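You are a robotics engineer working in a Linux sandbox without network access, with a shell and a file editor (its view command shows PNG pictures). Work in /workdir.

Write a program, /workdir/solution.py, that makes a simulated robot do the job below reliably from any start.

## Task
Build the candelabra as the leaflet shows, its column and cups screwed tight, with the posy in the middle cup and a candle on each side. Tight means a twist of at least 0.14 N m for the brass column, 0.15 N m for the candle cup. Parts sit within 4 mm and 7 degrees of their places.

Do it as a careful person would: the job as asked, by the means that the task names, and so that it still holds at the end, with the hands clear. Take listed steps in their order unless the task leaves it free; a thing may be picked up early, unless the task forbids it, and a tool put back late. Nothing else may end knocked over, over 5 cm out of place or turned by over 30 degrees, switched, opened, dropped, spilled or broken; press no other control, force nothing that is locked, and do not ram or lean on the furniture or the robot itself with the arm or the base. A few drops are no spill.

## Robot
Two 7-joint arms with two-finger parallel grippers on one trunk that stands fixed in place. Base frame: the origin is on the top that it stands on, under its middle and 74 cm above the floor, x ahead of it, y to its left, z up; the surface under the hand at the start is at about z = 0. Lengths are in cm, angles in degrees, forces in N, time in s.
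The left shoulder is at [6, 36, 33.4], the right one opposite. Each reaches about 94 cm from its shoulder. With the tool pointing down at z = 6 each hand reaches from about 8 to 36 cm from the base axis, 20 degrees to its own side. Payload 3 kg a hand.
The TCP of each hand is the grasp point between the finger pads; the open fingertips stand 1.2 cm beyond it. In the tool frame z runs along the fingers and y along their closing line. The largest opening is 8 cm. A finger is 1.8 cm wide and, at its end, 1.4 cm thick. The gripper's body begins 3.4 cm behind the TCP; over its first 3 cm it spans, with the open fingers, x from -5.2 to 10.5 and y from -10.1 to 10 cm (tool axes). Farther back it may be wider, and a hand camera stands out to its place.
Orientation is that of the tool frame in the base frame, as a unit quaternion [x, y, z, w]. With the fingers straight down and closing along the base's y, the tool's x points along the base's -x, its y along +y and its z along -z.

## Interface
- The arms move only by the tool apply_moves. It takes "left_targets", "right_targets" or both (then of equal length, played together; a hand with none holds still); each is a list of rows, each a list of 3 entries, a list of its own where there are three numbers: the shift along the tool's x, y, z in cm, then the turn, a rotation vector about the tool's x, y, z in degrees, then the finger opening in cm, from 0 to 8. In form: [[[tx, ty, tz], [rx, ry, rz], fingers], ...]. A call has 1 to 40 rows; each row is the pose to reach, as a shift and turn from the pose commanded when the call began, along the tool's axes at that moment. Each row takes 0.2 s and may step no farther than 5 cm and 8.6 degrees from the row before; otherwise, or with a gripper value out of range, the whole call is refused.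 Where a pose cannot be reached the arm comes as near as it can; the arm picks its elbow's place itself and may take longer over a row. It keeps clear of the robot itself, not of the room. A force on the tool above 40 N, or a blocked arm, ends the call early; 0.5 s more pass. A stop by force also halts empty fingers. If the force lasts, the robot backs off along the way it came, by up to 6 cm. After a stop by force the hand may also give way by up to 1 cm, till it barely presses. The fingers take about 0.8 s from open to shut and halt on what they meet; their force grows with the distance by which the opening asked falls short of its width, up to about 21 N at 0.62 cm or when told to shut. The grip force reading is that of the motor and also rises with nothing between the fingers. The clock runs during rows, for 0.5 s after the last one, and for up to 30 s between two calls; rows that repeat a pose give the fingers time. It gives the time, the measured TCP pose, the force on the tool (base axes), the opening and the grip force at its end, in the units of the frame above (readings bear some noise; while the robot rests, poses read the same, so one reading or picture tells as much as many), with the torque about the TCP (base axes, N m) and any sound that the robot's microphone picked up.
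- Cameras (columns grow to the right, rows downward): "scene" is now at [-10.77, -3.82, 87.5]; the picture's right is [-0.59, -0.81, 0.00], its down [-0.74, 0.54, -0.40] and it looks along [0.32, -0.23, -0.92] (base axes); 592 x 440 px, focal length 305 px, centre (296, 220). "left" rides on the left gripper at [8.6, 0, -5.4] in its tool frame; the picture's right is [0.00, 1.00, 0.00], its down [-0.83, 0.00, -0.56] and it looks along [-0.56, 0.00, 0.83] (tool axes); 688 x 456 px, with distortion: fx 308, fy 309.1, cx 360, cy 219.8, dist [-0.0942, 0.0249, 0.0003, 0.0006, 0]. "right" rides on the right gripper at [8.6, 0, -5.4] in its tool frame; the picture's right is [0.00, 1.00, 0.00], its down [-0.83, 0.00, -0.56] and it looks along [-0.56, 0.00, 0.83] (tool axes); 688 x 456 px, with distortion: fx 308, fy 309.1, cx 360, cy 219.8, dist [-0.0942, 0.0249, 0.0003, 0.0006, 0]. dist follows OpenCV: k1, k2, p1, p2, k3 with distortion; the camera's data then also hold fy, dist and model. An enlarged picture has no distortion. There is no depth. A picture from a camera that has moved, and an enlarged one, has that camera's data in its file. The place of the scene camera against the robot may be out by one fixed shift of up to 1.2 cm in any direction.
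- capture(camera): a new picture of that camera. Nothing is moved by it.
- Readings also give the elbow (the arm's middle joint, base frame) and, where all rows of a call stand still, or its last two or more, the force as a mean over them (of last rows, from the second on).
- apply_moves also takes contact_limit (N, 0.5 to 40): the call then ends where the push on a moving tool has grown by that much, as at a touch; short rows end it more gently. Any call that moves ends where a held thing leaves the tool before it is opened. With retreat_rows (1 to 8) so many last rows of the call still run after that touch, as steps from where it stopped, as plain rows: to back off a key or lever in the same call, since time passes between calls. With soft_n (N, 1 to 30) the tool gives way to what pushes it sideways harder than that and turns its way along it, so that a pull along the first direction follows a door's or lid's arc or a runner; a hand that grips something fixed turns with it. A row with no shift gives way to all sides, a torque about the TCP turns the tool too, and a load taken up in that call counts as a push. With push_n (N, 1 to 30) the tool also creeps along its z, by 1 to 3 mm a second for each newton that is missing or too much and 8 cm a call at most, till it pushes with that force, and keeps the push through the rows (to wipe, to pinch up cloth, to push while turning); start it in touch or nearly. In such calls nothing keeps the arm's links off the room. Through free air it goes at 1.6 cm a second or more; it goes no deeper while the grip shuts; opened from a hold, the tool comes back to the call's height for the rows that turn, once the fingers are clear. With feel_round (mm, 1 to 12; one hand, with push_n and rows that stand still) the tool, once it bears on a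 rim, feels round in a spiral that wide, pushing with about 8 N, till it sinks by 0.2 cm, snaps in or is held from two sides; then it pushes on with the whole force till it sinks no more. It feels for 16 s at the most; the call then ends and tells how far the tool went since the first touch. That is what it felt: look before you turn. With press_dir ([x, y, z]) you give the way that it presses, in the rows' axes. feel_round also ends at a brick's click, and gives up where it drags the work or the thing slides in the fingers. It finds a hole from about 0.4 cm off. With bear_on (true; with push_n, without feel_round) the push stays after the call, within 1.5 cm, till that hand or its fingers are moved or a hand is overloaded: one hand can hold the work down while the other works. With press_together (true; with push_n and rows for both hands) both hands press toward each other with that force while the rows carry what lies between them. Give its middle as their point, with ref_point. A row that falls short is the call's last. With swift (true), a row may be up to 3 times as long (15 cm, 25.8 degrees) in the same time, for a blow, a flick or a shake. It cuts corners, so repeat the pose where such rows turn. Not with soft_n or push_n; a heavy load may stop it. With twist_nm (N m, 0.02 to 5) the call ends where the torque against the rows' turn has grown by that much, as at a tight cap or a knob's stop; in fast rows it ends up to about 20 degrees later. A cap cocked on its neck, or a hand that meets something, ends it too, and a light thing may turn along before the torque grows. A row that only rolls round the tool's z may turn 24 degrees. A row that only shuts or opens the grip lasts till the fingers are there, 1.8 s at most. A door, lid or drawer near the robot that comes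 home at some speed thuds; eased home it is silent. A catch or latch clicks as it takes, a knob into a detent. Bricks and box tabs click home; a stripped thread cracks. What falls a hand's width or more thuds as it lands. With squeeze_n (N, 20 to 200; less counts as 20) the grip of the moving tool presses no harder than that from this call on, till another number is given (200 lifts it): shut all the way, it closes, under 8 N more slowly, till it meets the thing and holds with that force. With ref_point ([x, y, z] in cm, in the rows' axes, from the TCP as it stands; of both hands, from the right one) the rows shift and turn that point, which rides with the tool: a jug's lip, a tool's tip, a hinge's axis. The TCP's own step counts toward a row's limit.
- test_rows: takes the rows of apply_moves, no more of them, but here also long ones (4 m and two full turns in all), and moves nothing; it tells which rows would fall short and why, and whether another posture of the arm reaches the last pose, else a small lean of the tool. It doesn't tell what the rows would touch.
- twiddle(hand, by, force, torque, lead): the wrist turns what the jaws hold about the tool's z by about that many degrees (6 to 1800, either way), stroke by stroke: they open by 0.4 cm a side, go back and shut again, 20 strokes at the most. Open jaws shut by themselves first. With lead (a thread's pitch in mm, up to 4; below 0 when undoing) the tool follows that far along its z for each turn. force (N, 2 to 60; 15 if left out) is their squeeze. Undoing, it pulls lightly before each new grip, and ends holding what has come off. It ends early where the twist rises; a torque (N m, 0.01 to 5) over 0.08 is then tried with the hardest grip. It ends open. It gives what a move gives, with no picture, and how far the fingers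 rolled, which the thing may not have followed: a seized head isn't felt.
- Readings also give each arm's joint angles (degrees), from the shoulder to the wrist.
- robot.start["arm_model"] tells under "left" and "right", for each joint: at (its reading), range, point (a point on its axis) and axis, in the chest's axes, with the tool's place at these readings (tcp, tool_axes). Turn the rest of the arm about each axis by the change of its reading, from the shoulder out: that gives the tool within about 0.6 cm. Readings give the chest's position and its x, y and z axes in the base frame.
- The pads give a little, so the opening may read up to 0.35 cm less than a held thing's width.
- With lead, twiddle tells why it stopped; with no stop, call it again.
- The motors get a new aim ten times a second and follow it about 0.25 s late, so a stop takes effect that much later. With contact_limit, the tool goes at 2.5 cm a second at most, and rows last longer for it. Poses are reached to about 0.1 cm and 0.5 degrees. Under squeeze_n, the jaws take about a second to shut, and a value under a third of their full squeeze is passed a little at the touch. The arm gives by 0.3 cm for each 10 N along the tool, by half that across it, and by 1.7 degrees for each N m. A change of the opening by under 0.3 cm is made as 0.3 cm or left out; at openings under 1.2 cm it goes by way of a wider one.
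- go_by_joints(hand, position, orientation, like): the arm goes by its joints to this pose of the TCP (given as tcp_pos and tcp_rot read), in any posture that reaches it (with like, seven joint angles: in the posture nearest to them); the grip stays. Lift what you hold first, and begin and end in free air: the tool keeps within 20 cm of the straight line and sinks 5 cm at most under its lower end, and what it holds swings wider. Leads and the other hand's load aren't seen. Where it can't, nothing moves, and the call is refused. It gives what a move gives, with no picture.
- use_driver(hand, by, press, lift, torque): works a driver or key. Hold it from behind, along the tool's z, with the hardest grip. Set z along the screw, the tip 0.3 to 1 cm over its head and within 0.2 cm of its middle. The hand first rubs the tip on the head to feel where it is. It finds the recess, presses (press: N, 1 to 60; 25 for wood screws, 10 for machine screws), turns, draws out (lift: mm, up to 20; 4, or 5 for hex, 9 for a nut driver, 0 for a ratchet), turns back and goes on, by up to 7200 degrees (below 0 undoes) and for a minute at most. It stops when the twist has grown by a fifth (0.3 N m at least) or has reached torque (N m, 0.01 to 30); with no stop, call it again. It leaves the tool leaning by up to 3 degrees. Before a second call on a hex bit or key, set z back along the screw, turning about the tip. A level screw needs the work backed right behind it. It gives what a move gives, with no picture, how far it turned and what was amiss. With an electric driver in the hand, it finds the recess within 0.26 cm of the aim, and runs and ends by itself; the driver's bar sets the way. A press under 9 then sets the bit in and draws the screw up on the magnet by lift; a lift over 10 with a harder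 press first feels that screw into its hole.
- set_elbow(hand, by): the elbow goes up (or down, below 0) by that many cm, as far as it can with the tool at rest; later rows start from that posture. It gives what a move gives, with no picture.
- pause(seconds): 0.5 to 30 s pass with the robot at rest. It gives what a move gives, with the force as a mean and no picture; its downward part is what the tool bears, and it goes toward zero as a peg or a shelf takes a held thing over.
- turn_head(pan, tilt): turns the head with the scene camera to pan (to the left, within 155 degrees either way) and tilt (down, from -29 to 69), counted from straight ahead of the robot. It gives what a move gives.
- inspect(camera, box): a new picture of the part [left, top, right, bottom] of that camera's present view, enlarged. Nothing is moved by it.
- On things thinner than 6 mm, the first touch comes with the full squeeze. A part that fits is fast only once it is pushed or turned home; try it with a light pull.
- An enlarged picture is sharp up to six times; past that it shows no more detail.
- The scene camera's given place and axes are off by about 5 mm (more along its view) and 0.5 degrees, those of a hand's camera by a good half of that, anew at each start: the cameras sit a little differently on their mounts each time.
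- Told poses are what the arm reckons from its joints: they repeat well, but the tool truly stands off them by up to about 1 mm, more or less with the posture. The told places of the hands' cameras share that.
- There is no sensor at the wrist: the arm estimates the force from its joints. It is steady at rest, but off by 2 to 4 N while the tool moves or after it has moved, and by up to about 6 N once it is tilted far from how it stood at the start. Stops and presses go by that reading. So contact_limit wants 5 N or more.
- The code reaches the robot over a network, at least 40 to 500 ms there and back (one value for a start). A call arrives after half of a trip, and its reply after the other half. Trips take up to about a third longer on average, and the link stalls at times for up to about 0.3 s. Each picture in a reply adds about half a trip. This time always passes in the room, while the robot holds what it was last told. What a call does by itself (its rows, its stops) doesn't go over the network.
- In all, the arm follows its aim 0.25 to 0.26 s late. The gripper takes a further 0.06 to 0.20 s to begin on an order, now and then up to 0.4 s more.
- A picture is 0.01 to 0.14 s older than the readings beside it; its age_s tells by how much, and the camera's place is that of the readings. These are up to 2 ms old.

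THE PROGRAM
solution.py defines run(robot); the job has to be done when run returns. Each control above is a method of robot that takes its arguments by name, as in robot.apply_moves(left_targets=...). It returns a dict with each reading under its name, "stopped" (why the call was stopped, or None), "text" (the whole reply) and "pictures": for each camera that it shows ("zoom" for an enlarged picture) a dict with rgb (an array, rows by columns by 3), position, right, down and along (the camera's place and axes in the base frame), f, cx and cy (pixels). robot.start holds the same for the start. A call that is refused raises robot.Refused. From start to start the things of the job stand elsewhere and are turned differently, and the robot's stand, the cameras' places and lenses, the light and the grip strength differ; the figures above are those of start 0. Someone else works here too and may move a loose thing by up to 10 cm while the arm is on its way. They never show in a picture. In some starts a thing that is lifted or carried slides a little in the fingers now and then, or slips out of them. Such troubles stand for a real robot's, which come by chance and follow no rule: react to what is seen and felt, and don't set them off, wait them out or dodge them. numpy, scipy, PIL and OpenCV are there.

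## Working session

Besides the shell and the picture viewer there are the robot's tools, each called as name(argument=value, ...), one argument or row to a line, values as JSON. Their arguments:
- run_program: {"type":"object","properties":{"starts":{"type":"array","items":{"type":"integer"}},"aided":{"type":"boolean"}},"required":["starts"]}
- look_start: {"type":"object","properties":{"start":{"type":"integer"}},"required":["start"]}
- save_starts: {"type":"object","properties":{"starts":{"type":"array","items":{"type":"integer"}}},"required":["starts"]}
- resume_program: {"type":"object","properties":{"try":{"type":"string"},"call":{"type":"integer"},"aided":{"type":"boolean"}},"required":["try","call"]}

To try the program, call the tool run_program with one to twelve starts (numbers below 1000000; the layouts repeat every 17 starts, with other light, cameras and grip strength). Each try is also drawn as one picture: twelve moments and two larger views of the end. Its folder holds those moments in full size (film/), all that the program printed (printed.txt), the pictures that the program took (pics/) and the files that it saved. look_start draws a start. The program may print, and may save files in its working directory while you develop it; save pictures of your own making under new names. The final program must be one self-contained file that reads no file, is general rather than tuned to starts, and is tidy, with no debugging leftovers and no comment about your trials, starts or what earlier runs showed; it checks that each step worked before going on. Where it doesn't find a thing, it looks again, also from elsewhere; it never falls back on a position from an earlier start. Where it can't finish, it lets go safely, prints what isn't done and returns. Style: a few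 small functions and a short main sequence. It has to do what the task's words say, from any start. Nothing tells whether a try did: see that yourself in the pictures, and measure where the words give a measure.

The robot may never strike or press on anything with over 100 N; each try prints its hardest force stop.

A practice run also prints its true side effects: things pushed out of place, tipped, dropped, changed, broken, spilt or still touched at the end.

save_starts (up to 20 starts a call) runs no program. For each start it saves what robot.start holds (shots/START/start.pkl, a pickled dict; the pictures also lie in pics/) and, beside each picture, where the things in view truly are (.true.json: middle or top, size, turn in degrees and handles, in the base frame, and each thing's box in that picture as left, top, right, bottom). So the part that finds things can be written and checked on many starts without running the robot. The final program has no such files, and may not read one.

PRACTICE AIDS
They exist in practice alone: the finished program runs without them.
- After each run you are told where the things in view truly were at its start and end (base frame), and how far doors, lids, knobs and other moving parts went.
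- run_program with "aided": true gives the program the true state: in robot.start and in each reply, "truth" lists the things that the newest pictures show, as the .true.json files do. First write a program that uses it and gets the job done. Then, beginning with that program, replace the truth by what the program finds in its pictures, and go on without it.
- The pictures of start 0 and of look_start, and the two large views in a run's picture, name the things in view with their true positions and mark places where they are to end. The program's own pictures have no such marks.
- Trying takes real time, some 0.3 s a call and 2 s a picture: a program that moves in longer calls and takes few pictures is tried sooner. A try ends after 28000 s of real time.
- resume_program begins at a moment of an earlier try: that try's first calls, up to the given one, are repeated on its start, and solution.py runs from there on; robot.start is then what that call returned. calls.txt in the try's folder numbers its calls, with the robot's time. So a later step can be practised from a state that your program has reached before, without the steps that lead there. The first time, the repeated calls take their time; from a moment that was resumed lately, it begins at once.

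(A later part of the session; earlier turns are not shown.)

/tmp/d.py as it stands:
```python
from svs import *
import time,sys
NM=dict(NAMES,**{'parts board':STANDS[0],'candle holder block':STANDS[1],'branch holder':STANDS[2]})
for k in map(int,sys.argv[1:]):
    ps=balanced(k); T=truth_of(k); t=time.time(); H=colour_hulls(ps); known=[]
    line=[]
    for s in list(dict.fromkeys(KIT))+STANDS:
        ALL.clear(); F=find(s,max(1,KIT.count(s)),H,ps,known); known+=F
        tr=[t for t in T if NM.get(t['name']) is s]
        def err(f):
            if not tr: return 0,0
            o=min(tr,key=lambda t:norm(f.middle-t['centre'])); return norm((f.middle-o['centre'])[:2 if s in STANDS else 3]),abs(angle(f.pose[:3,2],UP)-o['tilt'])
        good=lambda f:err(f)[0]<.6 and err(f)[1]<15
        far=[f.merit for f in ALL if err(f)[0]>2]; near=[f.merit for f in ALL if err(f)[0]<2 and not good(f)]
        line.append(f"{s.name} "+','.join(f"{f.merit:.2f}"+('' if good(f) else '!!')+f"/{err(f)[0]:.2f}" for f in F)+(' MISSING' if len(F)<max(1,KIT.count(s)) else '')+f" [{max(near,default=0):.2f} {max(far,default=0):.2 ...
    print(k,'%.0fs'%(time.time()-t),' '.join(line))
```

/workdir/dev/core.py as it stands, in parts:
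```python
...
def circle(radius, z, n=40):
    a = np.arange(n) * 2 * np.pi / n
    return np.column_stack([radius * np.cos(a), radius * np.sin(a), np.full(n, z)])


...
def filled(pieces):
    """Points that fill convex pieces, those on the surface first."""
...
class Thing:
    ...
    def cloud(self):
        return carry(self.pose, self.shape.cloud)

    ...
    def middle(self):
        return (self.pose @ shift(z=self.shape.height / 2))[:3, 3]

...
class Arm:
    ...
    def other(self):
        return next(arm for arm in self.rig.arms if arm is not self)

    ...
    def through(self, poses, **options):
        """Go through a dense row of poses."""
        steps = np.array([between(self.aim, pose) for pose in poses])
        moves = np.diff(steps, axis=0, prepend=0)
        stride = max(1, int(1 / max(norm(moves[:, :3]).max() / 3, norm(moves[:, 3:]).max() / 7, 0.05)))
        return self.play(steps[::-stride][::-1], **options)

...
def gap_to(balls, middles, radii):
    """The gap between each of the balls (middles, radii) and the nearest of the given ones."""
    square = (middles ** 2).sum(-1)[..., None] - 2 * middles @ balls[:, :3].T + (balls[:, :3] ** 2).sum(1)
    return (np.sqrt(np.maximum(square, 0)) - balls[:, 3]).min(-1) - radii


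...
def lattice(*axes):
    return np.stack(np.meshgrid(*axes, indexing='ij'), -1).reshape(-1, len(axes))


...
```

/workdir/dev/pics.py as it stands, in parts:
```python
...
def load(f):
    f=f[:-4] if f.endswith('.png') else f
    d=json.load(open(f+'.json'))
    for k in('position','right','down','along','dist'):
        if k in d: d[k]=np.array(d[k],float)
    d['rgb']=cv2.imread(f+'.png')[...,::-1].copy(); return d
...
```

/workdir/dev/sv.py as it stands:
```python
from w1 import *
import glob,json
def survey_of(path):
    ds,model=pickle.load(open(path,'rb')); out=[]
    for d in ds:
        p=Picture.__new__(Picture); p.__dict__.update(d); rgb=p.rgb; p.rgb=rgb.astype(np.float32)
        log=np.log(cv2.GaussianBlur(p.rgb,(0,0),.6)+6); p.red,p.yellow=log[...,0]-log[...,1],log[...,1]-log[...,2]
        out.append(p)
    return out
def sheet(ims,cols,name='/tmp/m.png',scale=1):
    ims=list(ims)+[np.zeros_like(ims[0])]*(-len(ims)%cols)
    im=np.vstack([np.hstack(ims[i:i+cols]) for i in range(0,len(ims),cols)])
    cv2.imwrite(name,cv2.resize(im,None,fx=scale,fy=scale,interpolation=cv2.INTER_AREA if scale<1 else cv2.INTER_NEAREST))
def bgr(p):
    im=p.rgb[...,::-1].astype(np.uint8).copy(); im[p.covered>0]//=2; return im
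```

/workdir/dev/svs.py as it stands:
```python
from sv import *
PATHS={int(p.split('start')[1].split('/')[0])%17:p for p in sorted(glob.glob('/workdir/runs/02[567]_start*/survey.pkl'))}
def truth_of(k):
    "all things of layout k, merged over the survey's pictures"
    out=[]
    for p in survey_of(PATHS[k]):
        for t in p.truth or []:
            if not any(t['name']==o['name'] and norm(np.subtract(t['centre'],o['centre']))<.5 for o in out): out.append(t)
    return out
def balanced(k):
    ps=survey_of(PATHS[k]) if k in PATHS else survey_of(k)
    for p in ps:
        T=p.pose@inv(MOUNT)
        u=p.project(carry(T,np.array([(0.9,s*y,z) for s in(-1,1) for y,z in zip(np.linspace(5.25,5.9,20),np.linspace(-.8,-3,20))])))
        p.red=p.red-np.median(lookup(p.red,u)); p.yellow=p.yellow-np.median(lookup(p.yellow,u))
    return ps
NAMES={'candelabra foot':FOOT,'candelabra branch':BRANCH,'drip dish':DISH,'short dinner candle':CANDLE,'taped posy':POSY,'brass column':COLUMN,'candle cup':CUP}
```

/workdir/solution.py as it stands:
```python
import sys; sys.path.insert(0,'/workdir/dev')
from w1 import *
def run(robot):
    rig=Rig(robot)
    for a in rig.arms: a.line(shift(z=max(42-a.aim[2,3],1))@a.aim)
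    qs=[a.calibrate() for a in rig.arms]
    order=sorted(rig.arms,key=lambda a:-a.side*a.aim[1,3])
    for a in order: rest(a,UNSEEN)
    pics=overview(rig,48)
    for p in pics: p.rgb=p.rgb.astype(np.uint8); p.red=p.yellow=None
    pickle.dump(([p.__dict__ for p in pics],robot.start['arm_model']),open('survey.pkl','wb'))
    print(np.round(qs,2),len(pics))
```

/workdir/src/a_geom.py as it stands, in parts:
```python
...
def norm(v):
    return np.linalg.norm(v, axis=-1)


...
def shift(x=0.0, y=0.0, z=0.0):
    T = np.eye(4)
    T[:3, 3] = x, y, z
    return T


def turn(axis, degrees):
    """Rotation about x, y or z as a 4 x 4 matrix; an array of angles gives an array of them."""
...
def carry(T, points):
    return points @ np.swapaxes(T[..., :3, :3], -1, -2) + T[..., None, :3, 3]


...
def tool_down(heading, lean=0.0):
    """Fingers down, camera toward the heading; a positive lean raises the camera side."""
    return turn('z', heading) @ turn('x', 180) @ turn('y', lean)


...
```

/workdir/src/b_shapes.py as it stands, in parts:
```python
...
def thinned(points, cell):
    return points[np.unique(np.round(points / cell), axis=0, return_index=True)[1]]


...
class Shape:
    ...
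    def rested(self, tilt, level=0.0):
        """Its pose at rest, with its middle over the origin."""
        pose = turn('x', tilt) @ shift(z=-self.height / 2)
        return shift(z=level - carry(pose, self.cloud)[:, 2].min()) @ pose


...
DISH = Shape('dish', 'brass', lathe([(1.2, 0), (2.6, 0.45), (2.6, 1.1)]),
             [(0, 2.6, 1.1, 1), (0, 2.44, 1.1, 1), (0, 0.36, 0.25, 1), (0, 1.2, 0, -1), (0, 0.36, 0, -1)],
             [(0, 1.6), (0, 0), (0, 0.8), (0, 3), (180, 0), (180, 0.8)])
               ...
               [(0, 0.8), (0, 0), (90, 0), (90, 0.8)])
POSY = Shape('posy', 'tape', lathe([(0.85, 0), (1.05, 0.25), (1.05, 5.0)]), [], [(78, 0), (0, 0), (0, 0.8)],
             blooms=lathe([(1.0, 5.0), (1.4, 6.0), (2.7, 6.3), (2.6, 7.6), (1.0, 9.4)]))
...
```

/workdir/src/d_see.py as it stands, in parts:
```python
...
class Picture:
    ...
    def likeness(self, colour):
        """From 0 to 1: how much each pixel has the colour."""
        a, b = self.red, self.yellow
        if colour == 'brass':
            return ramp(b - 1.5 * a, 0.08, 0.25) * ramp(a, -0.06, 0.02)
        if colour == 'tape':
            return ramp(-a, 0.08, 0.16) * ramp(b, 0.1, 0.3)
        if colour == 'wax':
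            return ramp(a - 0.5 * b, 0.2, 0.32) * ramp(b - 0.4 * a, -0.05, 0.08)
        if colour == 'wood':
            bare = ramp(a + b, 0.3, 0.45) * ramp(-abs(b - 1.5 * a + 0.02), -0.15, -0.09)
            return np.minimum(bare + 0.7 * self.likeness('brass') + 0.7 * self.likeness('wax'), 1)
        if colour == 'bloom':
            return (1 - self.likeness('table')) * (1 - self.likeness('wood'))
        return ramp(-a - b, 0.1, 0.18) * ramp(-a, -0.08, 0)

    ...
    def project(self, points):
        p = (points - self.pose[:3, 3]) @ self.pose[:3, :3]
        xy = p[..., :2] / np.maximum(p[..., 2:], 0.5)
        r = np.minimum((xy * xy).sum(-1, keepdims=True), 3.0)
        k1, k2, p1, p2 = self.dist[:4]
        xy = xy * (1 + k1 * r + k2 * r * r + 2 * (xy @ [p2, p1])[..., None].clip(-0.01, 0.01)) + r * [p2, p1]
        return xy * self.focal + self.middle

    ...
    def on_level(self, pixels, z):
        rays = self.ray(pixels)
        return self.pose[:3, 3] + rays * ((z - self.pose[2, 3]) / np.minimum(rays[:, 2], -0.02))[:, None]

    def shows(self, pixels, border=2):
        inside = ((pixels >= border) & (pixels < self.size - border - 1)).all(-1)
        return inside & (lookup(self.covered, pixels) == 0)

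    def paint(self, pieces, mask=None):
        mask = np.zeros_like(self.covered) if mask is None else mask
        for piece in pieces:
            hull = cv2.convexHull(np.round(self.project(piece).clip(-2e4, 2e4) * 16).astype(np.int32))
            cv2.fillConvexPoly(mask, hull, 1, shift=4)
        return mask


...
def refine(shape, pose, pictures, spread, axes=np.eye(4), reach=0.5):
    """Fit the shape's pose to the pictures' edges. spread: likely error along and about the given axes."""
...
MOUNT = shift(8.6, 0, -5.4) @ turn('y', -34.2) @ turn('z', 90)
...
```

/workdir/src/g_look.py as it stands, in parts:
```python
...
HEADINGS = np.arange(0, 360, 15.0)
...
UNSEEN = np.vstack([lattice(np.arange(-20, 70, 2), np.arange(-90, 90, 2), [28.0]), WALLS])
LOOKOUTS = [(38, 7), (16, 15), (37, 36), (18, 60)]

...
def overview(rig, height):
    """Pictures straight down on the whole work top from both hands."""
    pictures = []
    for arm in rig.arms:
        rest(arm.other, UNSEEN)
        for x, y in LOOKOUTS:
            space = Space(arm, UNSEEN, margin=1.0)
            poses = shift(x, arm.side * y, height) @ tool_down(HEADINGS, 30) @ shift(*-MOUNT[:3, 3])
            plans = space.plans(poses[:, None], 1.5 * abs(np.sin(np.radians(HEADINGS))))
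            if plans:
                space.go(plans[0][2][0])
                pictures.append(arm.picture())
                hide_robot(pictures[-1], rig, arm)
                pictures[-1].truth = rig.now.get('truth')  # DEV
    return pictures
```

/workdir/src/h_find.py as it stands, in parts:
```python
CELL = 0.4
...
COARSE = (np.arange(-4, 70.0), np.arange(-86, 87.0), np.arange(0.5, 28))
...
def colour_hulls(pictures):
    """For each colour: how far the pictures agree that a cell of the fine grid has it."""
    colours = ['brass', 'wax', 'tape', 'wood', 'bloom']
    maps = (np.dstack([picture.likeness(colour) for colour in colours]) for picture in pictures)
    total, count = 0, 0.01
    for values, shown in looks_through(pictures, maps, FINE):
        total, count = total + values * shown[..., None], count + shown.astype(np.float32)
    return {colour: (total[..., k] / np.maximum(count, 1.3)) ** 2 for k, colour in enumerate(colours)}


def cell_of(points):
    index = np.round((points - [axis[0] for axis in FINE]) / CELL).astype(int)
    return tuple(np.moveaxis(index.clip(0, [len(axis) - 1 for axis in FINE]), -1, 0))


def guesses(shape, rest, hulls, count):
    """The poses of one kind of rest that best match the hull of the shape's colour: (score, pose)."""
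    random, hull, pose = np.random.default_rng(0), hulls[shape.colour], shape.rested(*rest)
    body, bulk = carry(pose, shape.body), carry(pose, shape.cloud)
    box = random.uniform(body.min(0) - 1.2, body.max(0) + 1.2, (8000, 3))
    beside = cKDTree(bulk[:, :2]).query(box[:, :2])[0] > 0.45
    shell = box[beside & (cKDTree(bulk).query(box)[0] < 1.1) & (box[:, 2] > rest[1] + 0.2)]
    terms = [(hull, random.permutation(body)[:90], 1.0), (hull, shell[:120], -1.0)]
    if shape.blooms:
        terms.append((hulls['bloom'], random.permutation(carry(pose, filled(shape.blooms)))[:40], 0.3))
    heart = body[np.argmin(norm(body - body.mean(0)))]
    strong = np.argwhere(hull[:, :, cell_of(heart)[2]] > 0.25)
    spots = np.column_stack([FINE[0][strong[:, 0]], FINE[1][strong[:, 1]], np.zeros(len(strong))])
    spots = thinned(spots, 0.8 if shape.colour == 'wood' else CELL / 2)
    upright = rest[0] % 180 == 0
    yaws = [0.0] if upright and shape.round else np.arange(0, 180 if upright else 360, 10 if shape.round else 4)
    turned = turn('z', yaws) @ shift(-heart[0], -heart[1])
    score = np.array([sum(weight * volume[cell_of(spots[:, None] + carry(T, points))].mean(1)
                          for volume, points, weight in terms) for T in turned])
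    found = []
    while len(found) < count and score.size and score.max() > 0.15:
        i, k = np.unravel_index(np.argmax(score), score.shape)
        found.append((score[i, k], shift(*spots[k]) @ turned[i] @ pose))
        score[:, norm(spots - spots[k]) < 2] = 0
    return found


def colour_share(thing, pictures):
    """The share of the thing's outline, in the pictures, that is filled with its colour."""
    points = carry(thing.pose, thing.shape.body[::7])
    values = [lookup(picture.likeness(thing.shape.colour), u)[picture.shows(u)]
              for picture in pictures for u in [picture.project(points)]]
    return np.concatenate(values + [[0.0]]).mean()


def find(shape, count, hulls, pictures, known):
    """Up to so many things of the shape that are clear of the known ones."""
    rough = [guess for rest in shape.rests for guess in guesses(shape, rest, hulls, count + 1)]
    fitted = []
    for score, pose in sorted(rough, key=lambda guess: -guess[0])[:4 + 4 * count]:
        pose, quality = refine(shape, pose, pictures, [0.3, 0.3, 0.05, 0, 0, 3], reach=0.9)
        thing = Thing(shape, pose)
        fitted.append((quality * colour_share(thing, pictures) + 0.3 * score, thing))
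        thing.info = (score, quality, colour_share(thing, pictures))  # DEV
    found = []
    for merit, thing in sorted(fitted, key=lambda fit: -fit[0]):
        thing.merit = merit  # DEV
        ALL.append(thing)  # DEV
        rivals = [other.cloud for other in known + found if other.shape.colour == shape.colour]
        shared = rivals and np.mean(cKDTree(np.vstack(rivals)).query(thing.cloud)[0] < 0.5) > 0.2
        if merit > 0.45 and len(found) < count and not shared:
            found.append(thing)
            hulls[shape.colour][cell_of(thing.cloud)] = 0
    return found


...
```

```bash
cd /workdir && python3 - <<'E'
s=open('src/h_find.py').read()
s=s.replace("""    beside = cKDTree(bulk[:, :2]).query(box[:, :2])[0] > 0.45""","""    beside = cKDTree(body[:, :2]).query(box[:, :2])[0] > 0.45""")
s=s.replace("""        terms.append((hulls['bloom'], random.permutation(carry(pose, filled(shape.blooms)))[:40], 0.3))
""","""        blooms = random.permutation(carry(pose, filled(shape.blooms)))[:40]
        terms += [(hulls['bloom'], blooms, 0.5), (hulls['bloom'], shell[:120], -1.0)]
""").replace("cell_of(heart)[2]] > 0.25)","cell_of(heart)[2]] > 0.15)")
old=s[s.index("def find("):]
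new='''def unlikely(thing, rest, known):
    """A forfeit for a rest that doesn't agree with what lies under the thing, or that is rare."""
    under = [other.shape.height for other in known
             if other.shape in STANDS and norm(other.cloud[:, :2] - thing.middle[:2]).min() < 0.4]
    agrees = 0 < rest[1] <= under[0] + 0.85 if under else rest[1] == 0
    return 0.2 * (not agrees) + 0.08 * (rest[0] == 180)


def find(shape, count, hulls, pictures, known):
    """Up to so many things of the shape that are clear of the known ones."""
    rough = [(score - unlikely(Thing(shape, pose), rest, known), rest, pose)
             for rest in shape.rests for score, pose in guesses(shape, rest, hulls, count + 1)]
    fitted = []
    for score, rest, pose in sorted(rough, key=lambda guess: -guess[0])[:3 + 3 * count]:
        pose, quality = refine(shape, pose, pictures, [0.3, 0.3, 0.05, 0, 0, 3], reach=0.9)
        thing = Thing(shape, pose)
        fitted.append((0.7 * quality * colour_share(thing, pictures) + 0.6 * score, thing))
    found = []
    for merit, thing in sorted(fitted, key=lambda fit: -fit[0]):
        thing.merit = merit  # DEV
        ALL.append(thing)  # DEV
        rivals = [other.cloud for other in known + found if other.shape.colour == shape.colour]
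        shared = rivals and np.mean(cKDTree(np.vstack(rivals)).query(thing.cloud)[0] < 0.5) > 0.2
        if merit > 0.5 and len(found) < count and not shared:
            found.append(thing)
            hulls[shape.colour][cell_of(thing.cloud)] = 0
    return found


def unexplained(picture, things):
    """The pixels that show neither the work top, the floor behind the robot, nor one of the things."""
    plain = picture.likeness('table')
    for thing in things:
        inside = cv2.dilate(picture.paint(thing.pieces), np.ones((7, 7))) > 0
        own = picture.likeness('wood') if thing.shape in STANDS else 1.0
        plain = np.maximum(plain, inside * own)
    behind = picture.on_level(lattice(*map(np.arange, plain.shape))[:, ::-1], 0)[:, 0] < -4
    return cv2.medianBlur(((plain < 0.4) & ~behind.reshape(plain.shape)).astype(np.uint8), 5).astype(np.float32)


def clutter_in(pictures, things):
    """Points of whatever else stands on the top: the cells that no picture sees through."""
    free, seen = False, False
    for values, shown in looks_through(pictures, (unexplained(picture, things) for picture in pictures), COARSE):
        free, seen = free | shown & (values[..., 0] < 0.5), seen | shown
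    solid = seen & ~free
    for level in range(1, solid.shape[2]):
        solid[..., level] |= solid[..., level - 1] & ~seen[..., level]
    points = lattice(*COARSE)[(solid & ~ndimage.binary_erosion(solid)).ravel()]
    return points[cKDTree(np.vstack([thing.cloud for thing in things])).query(points)[0] > 1.5]


ALL = []  # DEV
'''
s=s.replace(old,new)
open('src/h_find.py','w').write(s)
E
./build; python3 - <<'E'
s=open('/tmp/d.py').read()
s=s.replace("list(dict.fromkeys(KIT))+STANDS","STANDS+list(dict.fromkeys(KIT))")
s+='''    C=clutter_in(ps,known); pickle.dump(([(t.shape.name,t.pose) for t in known],C),open(f'/workdir/dev/scene{k}.pkl','wb'))
'''
open('/tmp/d.py','w').write(s)
E
(./py /tmp/d.py 0 1 2 3 4 5 6 7 8 > /tmp/o1 &  ./py /tmp/d.py 9 10 11 12 13 14 15 16 > /tmp/o2; wait); cat /tmp/o1 /tmp/o2 | sed 's/board.*foot/foot/'; cat /tmp/o1 /tmp/o2 | grep -o 'board.*foot' | grep -c '!!\|MISS'
cat >> dev/svs.py <<'E'
SH={s.name:s for s in KIT+STANDS}
def scene_of(k):
    th,C=pickle.load(open(f'/workdir/dev/scene{k}.pkl','rb')); return [Thing(SH[n],P) for n,P in th],C
def topmap(things,C,sc=4,extra=()):
    im=np.zeros((80*sc,180*sc,3),np.uint8)
    for pts,r in [(C,sc//2)]+[(t.cloud,1) for t in things]:
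        for p in pts[np.argsort(pts[:,2])]:
            c=cv2.applyColorMap(np.uint8([[min(255,30+p[2]*8)]]),cv2.COLORMAP_JET)[0,0].tolist(); u=(int((90-p[1])*sc),int((72-p[0])*sc))
            cv2.rectangle(im,(u[0]-r,u[1]-r),(u[0]+r-1,u[1]+r-1),c,-1)
    for x,y,r in [(0,0,4.6),(6,36,10),(6,-36,10)]+list(extra): cv2.circle(im,(int((90-y)*sc),int((72-x)*sc)),int(r*sc),(255,255,255),1)
    return im
E
./py -c "
from svs import *
sheet([topmap(*scene_of(k)) for k in (0,1,4,5,7,9,12,13,14,16)],2)"
```

```text
< truncated: earlier output is in /tmp/bash_jobs.1000/c6be68be80ab/stdout >
sh 1.02!!/0.85,0.88!!/0.84,0.79!!/0.84 [1.02 0.44] column 0.89/0.22 [0.65 0.46] cup 0.87/0.42,0.80/0.40,0.79/0.30 [0.77 0.74] candle 0.80!!/0.72,0.78/0.59 [0.80 0.17] posy 0.96/0.53 [0.00 0.52]
2 19s foot 1.06/0.40 [0.82 0.00] branch 0.81/0.28 [0.64 0.39] dish 0.94/0.28,0.94/0.25,0.93/0.34 [0.92 0.49] column 0.81/0.13 [0.64 0.52] cup 0.77/0.36,0.75/0.26,0.72/0.13 [0.73 0.58] candle 0.65/0.37,0.65/0.36 [0.43 0.00] posy 0.66!!/0.88 [0.66 0.29]
3 20s foot 1.18/0.13 [0.00 0.00] branch 0.94/0.17 [0.68 0.35] dish 1.01/0.19,1.00!!/0.88,0.86/0.24 [1.00 0.00] column 0.91/0.20 [0.59 0.47] cup 0.84/0.14,0.84/0.13,0.81/0.19 [0.76 0.73] candle 0.80/0.37,0.76/0.41 [0.58 0.23] posy 0.94/0.46 [0.00 0.48]
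4 17s foot 1.18/0.22 [0.79 0.00] branch 0.81/0.20 [0.00 0.39] dish 0.93/0.26,0.93/0.27,0.77!!/0.85 [0.90 0.00] column 0.86/0.10 [0.62 0.60] cup 0.84/0.20,0.82/0.17,0.81/0.39 [0.82 0.42] candle 0.84/0.35,0.80/0.32 [0.61 0.00] posy 0.96/0.41 [0.00 0.49]
5 19s foot 1.16/0.10 [0.00 0.00] branch 0.89/0.06 [0.00 0.42] dish 0.98/0.15,0.96/0.15,0.90/0.18 [0.94 0.00] column 0.99/0.19 [0.75 0.54] cup 0.81/0.22,0.77/0.12,0.77/0.14 [0.73 0.58] candle 0.79/0.33,0.77/0.32 [0.55 0.00] posy 1.03/0.54 [0.00 0.49]
6 19s foot 1.15/0.34 [0.86 0.00] branch 0.80/0.21 [0.00 0.42] dish 0.96/0.31,0.92/0.35,0.91/0.31 [0.88 0.00] column 0.92/0.27 [0.74 0.51] cup 0.79/0.39,0.79/0.31,0.79/0.32 [0.70 0.56] candle 0.76/0.30,0.75/0.30 [0.58 0.00] posy 0.85/0.55 [0.00 0.31]
7 16s foot 1.15/0.28 [0.00 0.00] branch 0.85/0.28 [0.58 0.42] dish 0.98!!/0.84,0.95/0.26,0.92!!/0.86 [0.98 0.00] column 0.81/0.30 [0.66 0.51] cup 0.89/0.40,0.80/0.19,0.78/0.23 [0.80 0.69] candle 0.78/0.39,0.74/0.38 [0.52 0.00] posy  MISSING [0.00 0.00]
8 12s foot 1.14/0.41 [0.88 0.00] branch 0.86/0.39 [0.56 0.34] dish 0.96!!/0.88,0.94!!/0.90,0.91!!/0.91 [0.96 0.00] column 0.94/0.40 [0.64 0.53] cup 0.83/0.42,0.79/0.47,0.75/0.30 [0.75 0.75] candle 0.75/0.39,0.70/0.42 [0.56 0.00] posy 0.88/0.42 [0.41 0.32]
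9 20s foot 1.09/0.17 [0.76 0.00] branch 0.82/0.23 [0.50 0.35] dish 0.96!!/0.86,0.92!!/0.81,0.87!!/0.82 [0.96 0.00] column 0.84/0.36 [0.70 0.44] cup 0.87/0.22,0.77/0.12,0.73/0.22 [0.83 0.78] candle 0.78/0.34,0.76/0.45 [0.56 0.00] posy 0.88/0.43 [0.00 0.36]
10 19s foot 1.19/0.10 [0.00 0.00] branch 0.98/0.09 [0.62 0.38] dish 1.03!!/0.84,1.00!!/0.81,0.97/0.12 [1.03 0.00] column 0.94/0.14 [0.76 0.46] cup 0.87/0.12,0.84/0.04,0.78/0.18 [0.72 0.66] candle 0.76/0.30,0.72/0.30 [0.50 0.00] posy 0.88/0.51 [0.00 0.41]
11 19s foot 1.21/0.23 [0.00 0.00] branch 0.96/0.06 [0.54 0.39] dish 1.00/0.15,0.97/0.18,0.96/0.15 [0.96 0.00] column 0.91/0.15 [0.79 0.56] cup 0.82/0.21,0.81/0.25,0.80/0.16 [0.67 0.60] candle 0.78/0.32,0.76/0.30 [0.54 0.00] posy 0.89/0.46 [0.00 0.42]
12 19s foot 1.12/0.18 [0.85 0.00] branch 0.82/0.06 [0.69 0.37] dish 0.92/0.32,0.92/0.34,0.74/0.24 [0.83 0.00] column 0.87/0.30 [0.65 0.51] cup 0.81/0.35,0.79/0.36,0.77/0.31 [0.70 0.60] candle 0.70/0.32,0.67/0.37 [0.52 0.00] posy 0.96/0.44 [0.00 0.43]
13 18s foot 1.14/0.24 [0.00 0.00] branch 0.80/0.13 [0.00 0.32] dish 0.91/0.14,0.88/0.20,0.84/0.19 [0.90 0.00] column 0.88/0.11 [0.74 0.64] cup 0.78/0.29,0.76/0.20,0.74/0.24 [0.71 0.52] candle 0.69/0.41,0.67/0.43 [0.48 0.00] posy 0.79!!/0.69 [0.79 0.37]
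14 18s foot 1.15/0.10 [0.00 0.00] branch 0.86/0.10 [0.60 0.36] dish 0.94!!/0.85,0.94!!/0.86,0.94!!/0.85 [0.94 0.00] column 0.96/0.21 [0.78 0.53] cup 0.81!!/0.23,0.76/0.10,0.75/0.11 [0.81 0.71] candle 0.79/0.31,0.76/0.31 [0.58 0.17] posy 0.91/0.46 [0.00 0.42]
15 19s foot 1.11/0.24 [0.00 0.00] branch 0.88/0.28 [0.51 0.38] dish 0.97!!/0.83,0.96!!/0.84,0.91!!/0.83 [0.97 0.00] column 0.96/0.20 [0.62 0.48] cup 0.80/0.12,0.78/0.14,0.78/0.22 [0.74 0.72] candle 0.85/0.44,0.80/0.46 [0.66 0.17] posy 0.83!!/0.61 [0.83 0.36]
16 18s foot 1.15/0.34 [0.00 0.00] branch 0.82/0.31 [0.00 0.41] dish 0.97!!/0.85,0.92/0.34,0.90/0.31 [0.97 0.51] column 0.82/0.16 [0.69 0.50] cup 0.79/0.30,0.78/0.30,0.77/0.30 [0.68 0.71] candle 0.78/0.40,0.77/0.35 [0.58 0.16] posy 0.93!!/0.72 [0.93 0.44]
0
Still running in the background as job /tmp/bash_jobs.1000/c6be68be80ab (pid 3435).
```

View /tmp/m.png

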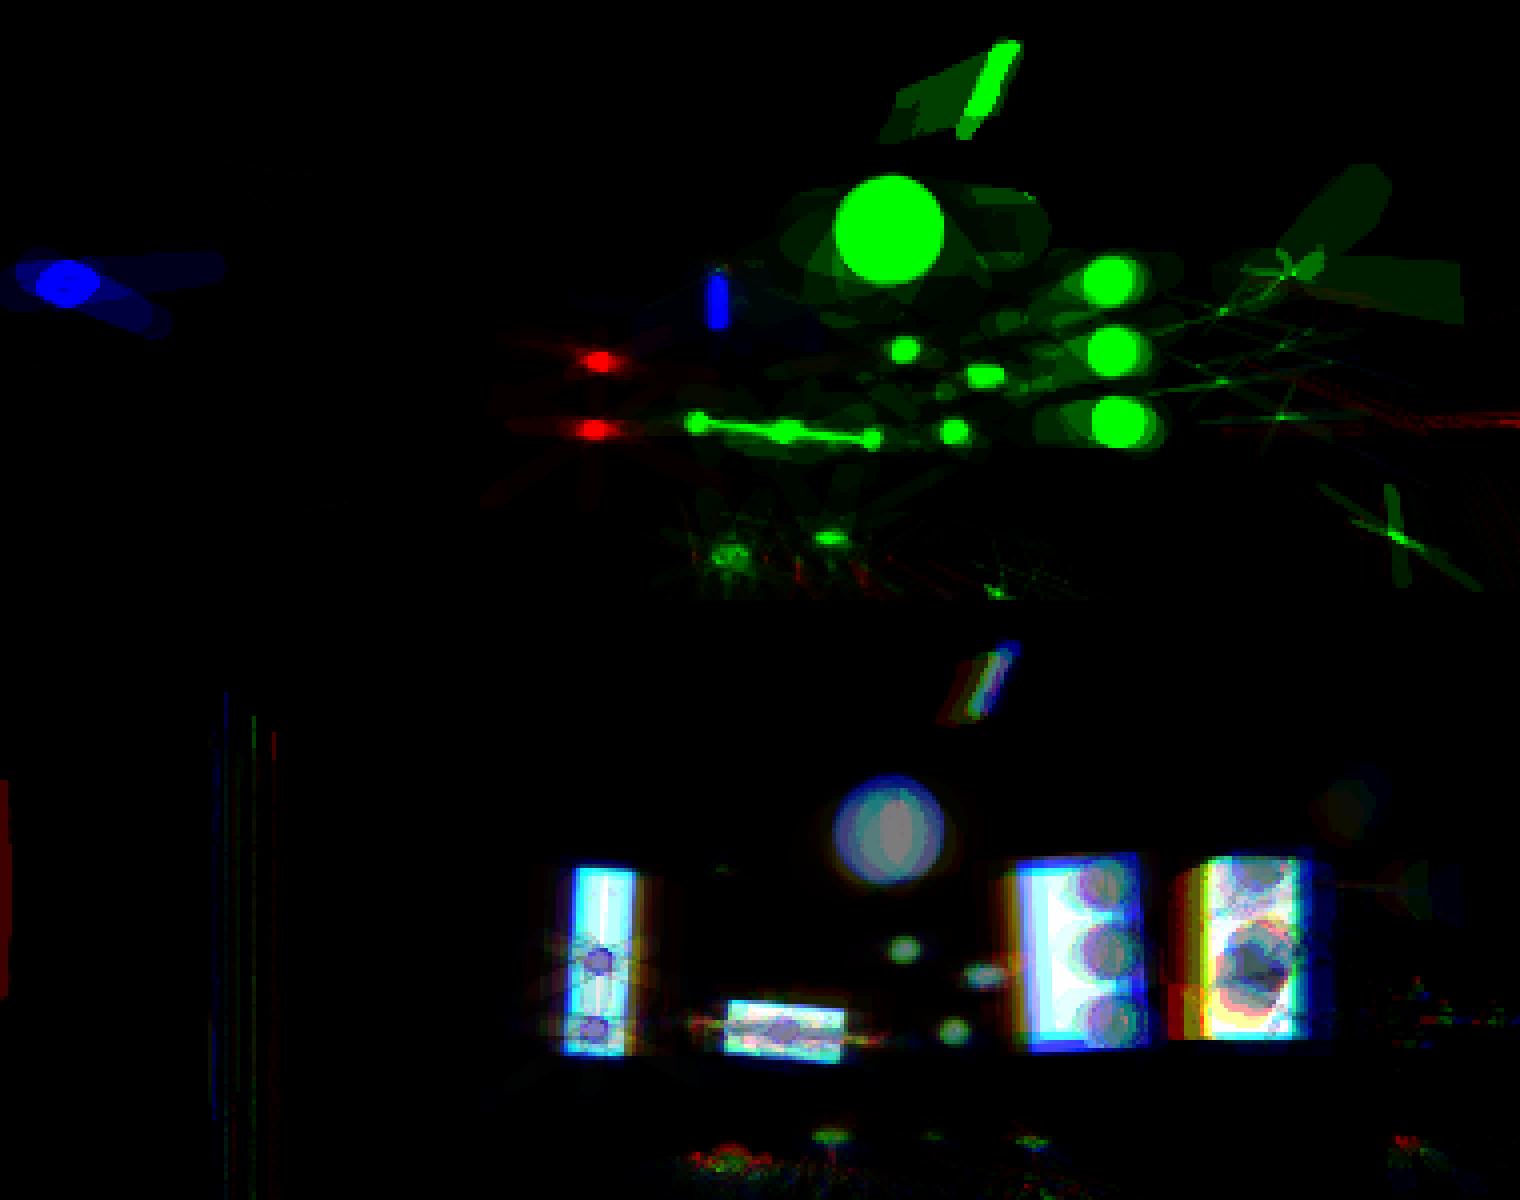

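```bash
cd /workdir && kill -- -$(cat /tmp/bash_jobs.1000/c6be68be80ab/pid); python3 - <<'E'
s=open('dev/svs.py').read()
s=s.replace("c=cv2.applyColorMap(np.uint8([[min(255,30+p[2]*8)]]),cv2.COLORMAP_JET)[0,0].tolist()","c=JET[int(min(255,30+p[2]*8))]")
s=s.replace("def topmap","JET=cv2.applyColorMap(np.arange(256,dtype=np.uint8)[None],cv2.COLORMAP_JET)[0].tolist()\ndef topmap")
open('dev/svs.py','w').write(s)
E
./py -c "
from svs import *
sheet([topmap(*scene_of(k)) for k in (0,1,4,5,7,9,12,13,14,16)],2)
ps=balanced(7); ims=[]
for p in ps:
    u=p.project(np.array([[5.8,-12.8,4.]]))[0]
    if p.shows(u[None],0)[0]:
        f=lambda im:cv2.resize(cv2.getRectSubPix(im,(80,80),tuple(u)),None,fx=4,fy=4,interpolation=0)
        ims+=[f(bgr(p)),f((np.dstack([p.likeness('bloom'),p.likeness('tape'),p.likeness('wood')])*255).astype(np.uint8))]
sheet(ims,6,'/tmp/n.png')"
```

```text
(no output)
```

View /tmp/m.png

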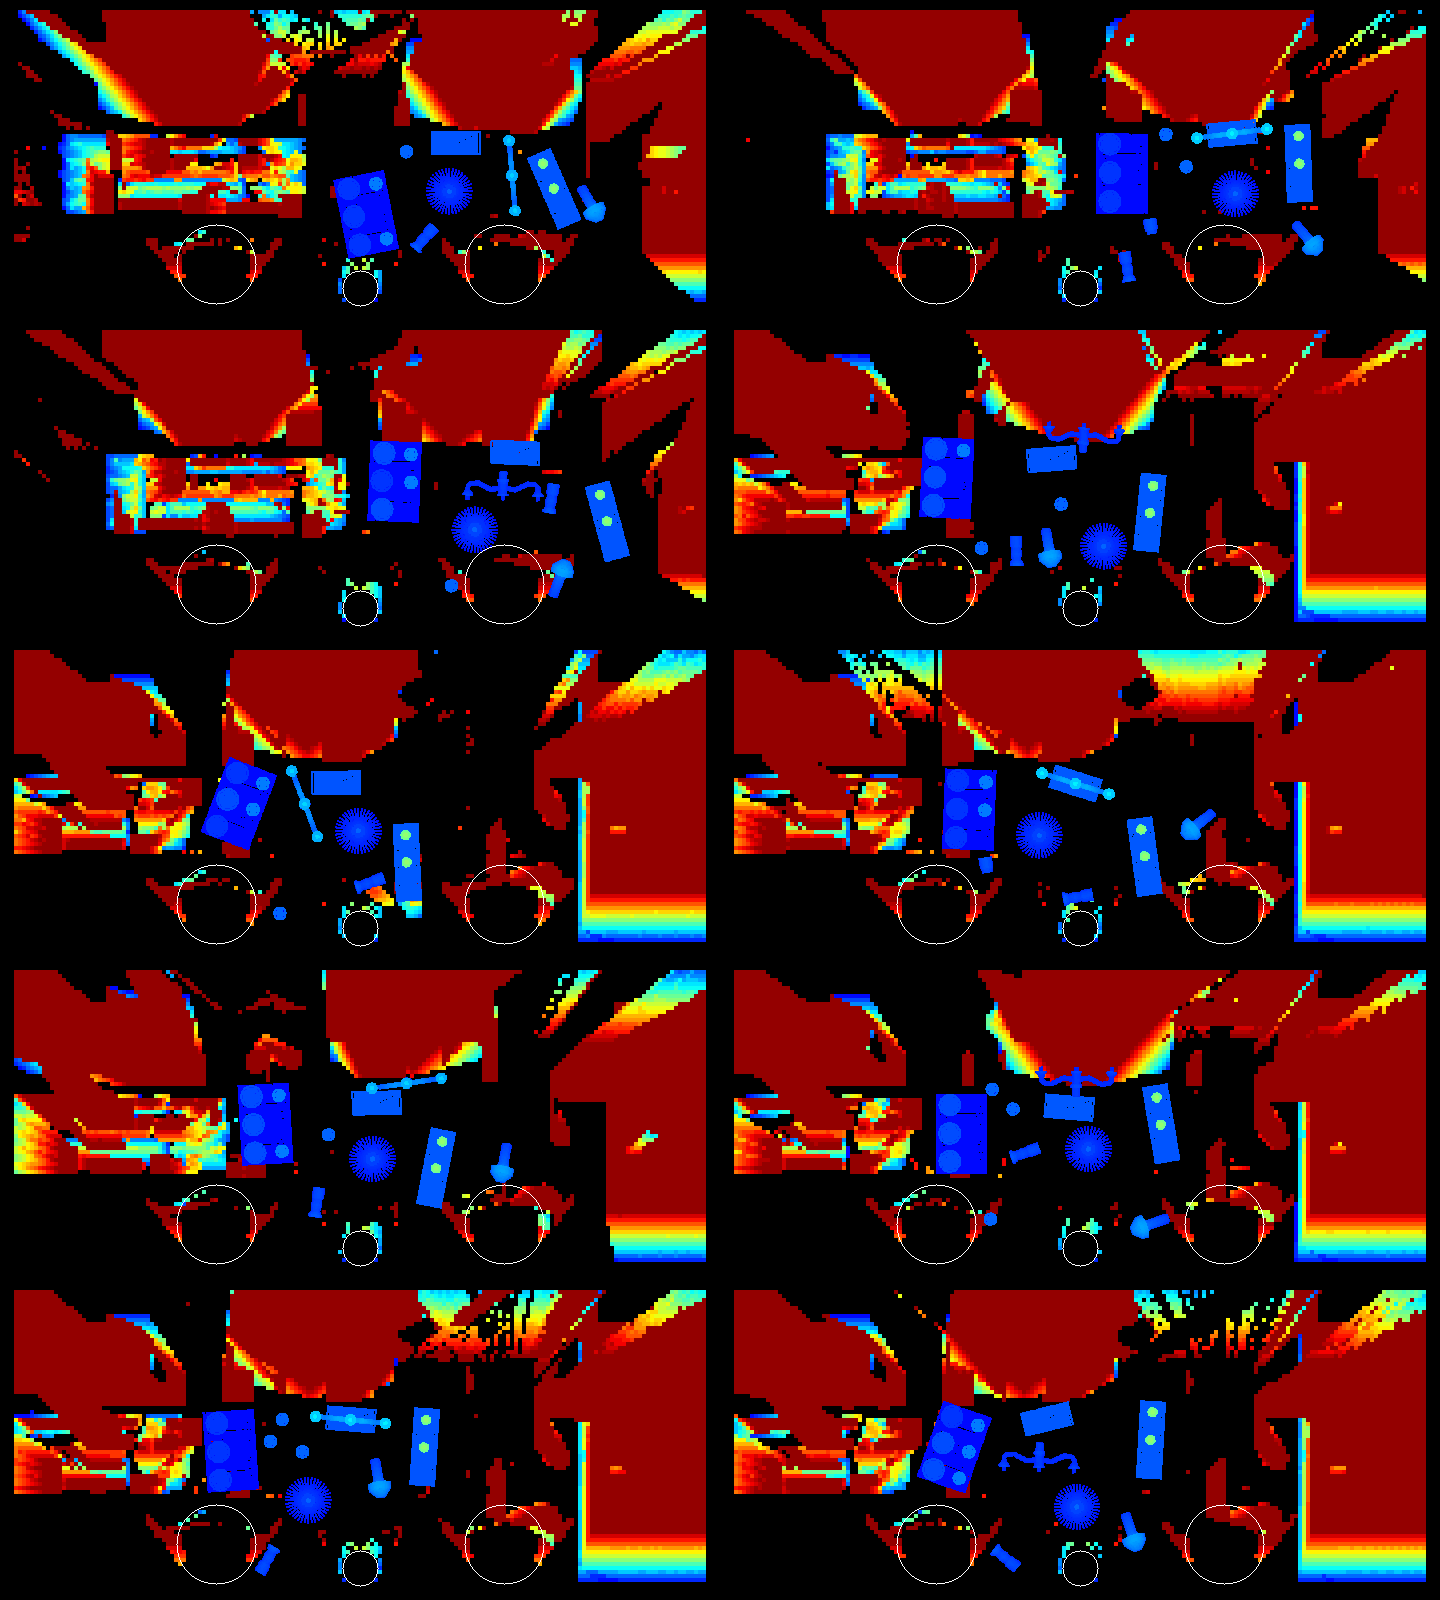

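View /tmp/n.png

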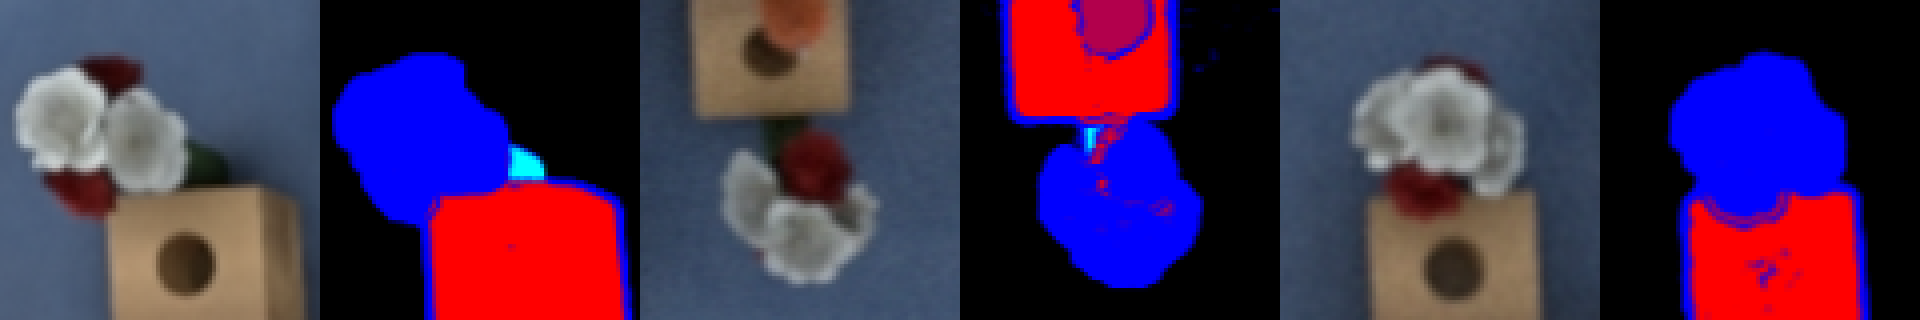

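```bash
cd /workdir && python3 - <<'E'
s=open('src/h_find.py').read()
old=s[s.index("def guesses("):s.index("    heart = body")]
new='''def guesses(shape, rest, hulls, count):
    """The poses of one kind of rest that best match the hull of the shape's colour: (score, pose)."""
    random, hull, pose = np.random.default_rng(0), hulls[shape.colour], shape.rested(*rest)
    body = carry(pose, shape.cloud)
    box = random.uniform(body.min(0) - 1.2, body.max(0) + 1.2, (8000, 3))
    beside = cKDTree(body[:, :2]).query(box[:, :2])[0] > 0.45
    shell = box[beside & (cKDTree(body).query(box)[0] < 1.1) & (box[:, 2] > rest[1] + 0.2)]
    terms = [(hull, random.permutation(body)[:90], 1.0), (hull, shell[:120], -1.0)]
    if shape is POSY:
        terms.append((hulls['tape'], random.permutation(carry(pose, shape.body))[:40], 0.4))
'''
s=s.replace(old,new).replace("cell_of(heart)[2]] > 0.15)","cell_of(heart)[2]] > 0.3)")
s=s.replace("spots = thinned(spots, 0.8 if shape.colour == 'wood' else CELL / 2)","spots = thinned(spots, 0.8 if len(spots) > 4000 else CELL / 2)")
s=s.replace("'wood', 'bloom']","'wood', 'flower']")
s=s.replace("return 0.2 * (not agrees) + 0.08 * (rest[0] == 180)","return 0.2 * (not agrees) + 0.08 * (rest[0] == 180) + 0.2 * (thing.shape is DISH and rest[1] == 0.8)")
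old=s[s.index("    solid = seen & ~free"):s.index("ALL = []")]
new='''    cells = lattice(*COARSE)
    apart = cKDTree(np.vstack([thing.cloud for thing in things])).query(cells, distance_upper_bound=2)[0] > 1.5
    apart &= np.minimum(gap_to(MAST[:2], cells * [1, 1, 0], 3.0), norm(abs(cells[:, :2]) - [6, 36]) - 13) > 0
    solid = ~free & apart.reshape(free.shape)
    solid[..., 0] &= ndimage.binary_opening(seen[..., 0] & solid[..., 0], np.ones((2, 2)))
    for level in range(1, solid.shape[2]):
        below = solid[..., level - 1]
        solid[..., level] &= np.where(seen[..., level], ndimage.binary_dilation(below), below)
    return cells[(solid & ~ndimage.binary_erosion(solid)).ravel()]


'''
s=s.replace(old,new)
open('src/h_find.py','w').write(s)
s=open('src/d_see.py').read()
s=s.replace("""        if colour == 'bloom':
            return (1 - self.likeness('table')) * (1 - self.likeness('wood'))
""","""        if colour == 'flower':
            others = self.likeness('table') + self.likeness('wood') + self.likeness('brass') + self.likeness('wax')
            return cv2.morphologyEx(1 - np.minimum(others, 1), cv2.MORPH_OPEN, np.ones((3, 3)))
""")
open('src/d_see.py','w').write(s)
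s=open('src/b_shapes.py').read()
s=s.replace("Shape('posy', 'tape'","Shape('posy', 'flower'")
open('src/b_shapes.py','w').write(s)
s=open('src/g_look.py').read()
s=s.replace("LOOKOUTS = [(38, 7), (16, 15), (37, 36), (18, 60)]","LOOKOUTS = [(56, 18, 20), (33, 4, 0), (14, 15, 0), (37, 36, 0), (18, 60, 0)]  # x, y, tilt toward the robot")
s=s.replace("for x, y in LOOKOUTS","for x, y, tilt in LOOKOUTS").replace("poses = shift(x, arm.side * y, height) @ tool_down(HEADINGS, 30) @ shift(*-MOUNT[:3, 3])","poses = shift(x, arm.side * y, height) @ turn('y', tilt) @ tool_down(HEADINGS, 30) @ shift(*-MOUNT[:3, 3])")
open('src/g_look.py','w').write(s)
s=open('solution.py').read()
s=s.replace("overview(rig,48)","overview(rig,50)")
open('solution.py','w').write(s)
E
./build; ./py /tmp/d.py 7 2 13 | sed 's/board.*foot/foot/'
```

```text
7 13s foot 1.15/0.28 [0.00 0.00] branch 0.85/0.28 [0.58 0.42] dish 0.95/0.24,0.95/0.26,0.90/0.23 [0.86 0.00] column 0.81/0.30 [0.66 0.51] cup 0.89/0.40,0.80/0.19,0.78/0.23 [0.80 0.58] candle 0.78/0.39,0.74/0.38 [0.52 0.00] posy 0.72!!/78.01 [0.62 0.72]
2 12s foot 1.06/0.40 [0.82 0.00] branch 0.81/0.28 [0.64 0.39] dish 0.94/0.28,0.94/0.25,0.93/0.34 [0.80 0.49] column 0.81/0.13 [0.64 0.52] cup 0.77/0.36,0.75/0.26,0.72/0.13 [0.73 0.58] candle 0.65/0.37,0.65/0.36 [0.43 0.00] posy 0.98!!/0.60 [0.98 0.56]
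13 13s foot 1.14/0.24 [0.00 0.00] branch 0.80/0.13 [0.00 0.32] dish 0.91/0.14,0.88/0.20,0.84/0.19 [0.78 0.00] column 0.88/0.11 [0.74 0.64] cup 0.78/0.29,0.76/0.20,0.74/0.24 [0.71 0.52] candle 0.69/0.41,0.67/0.43 [0.48 0.00] posy 0.93!!/0.71 [0.93 0.59]
```

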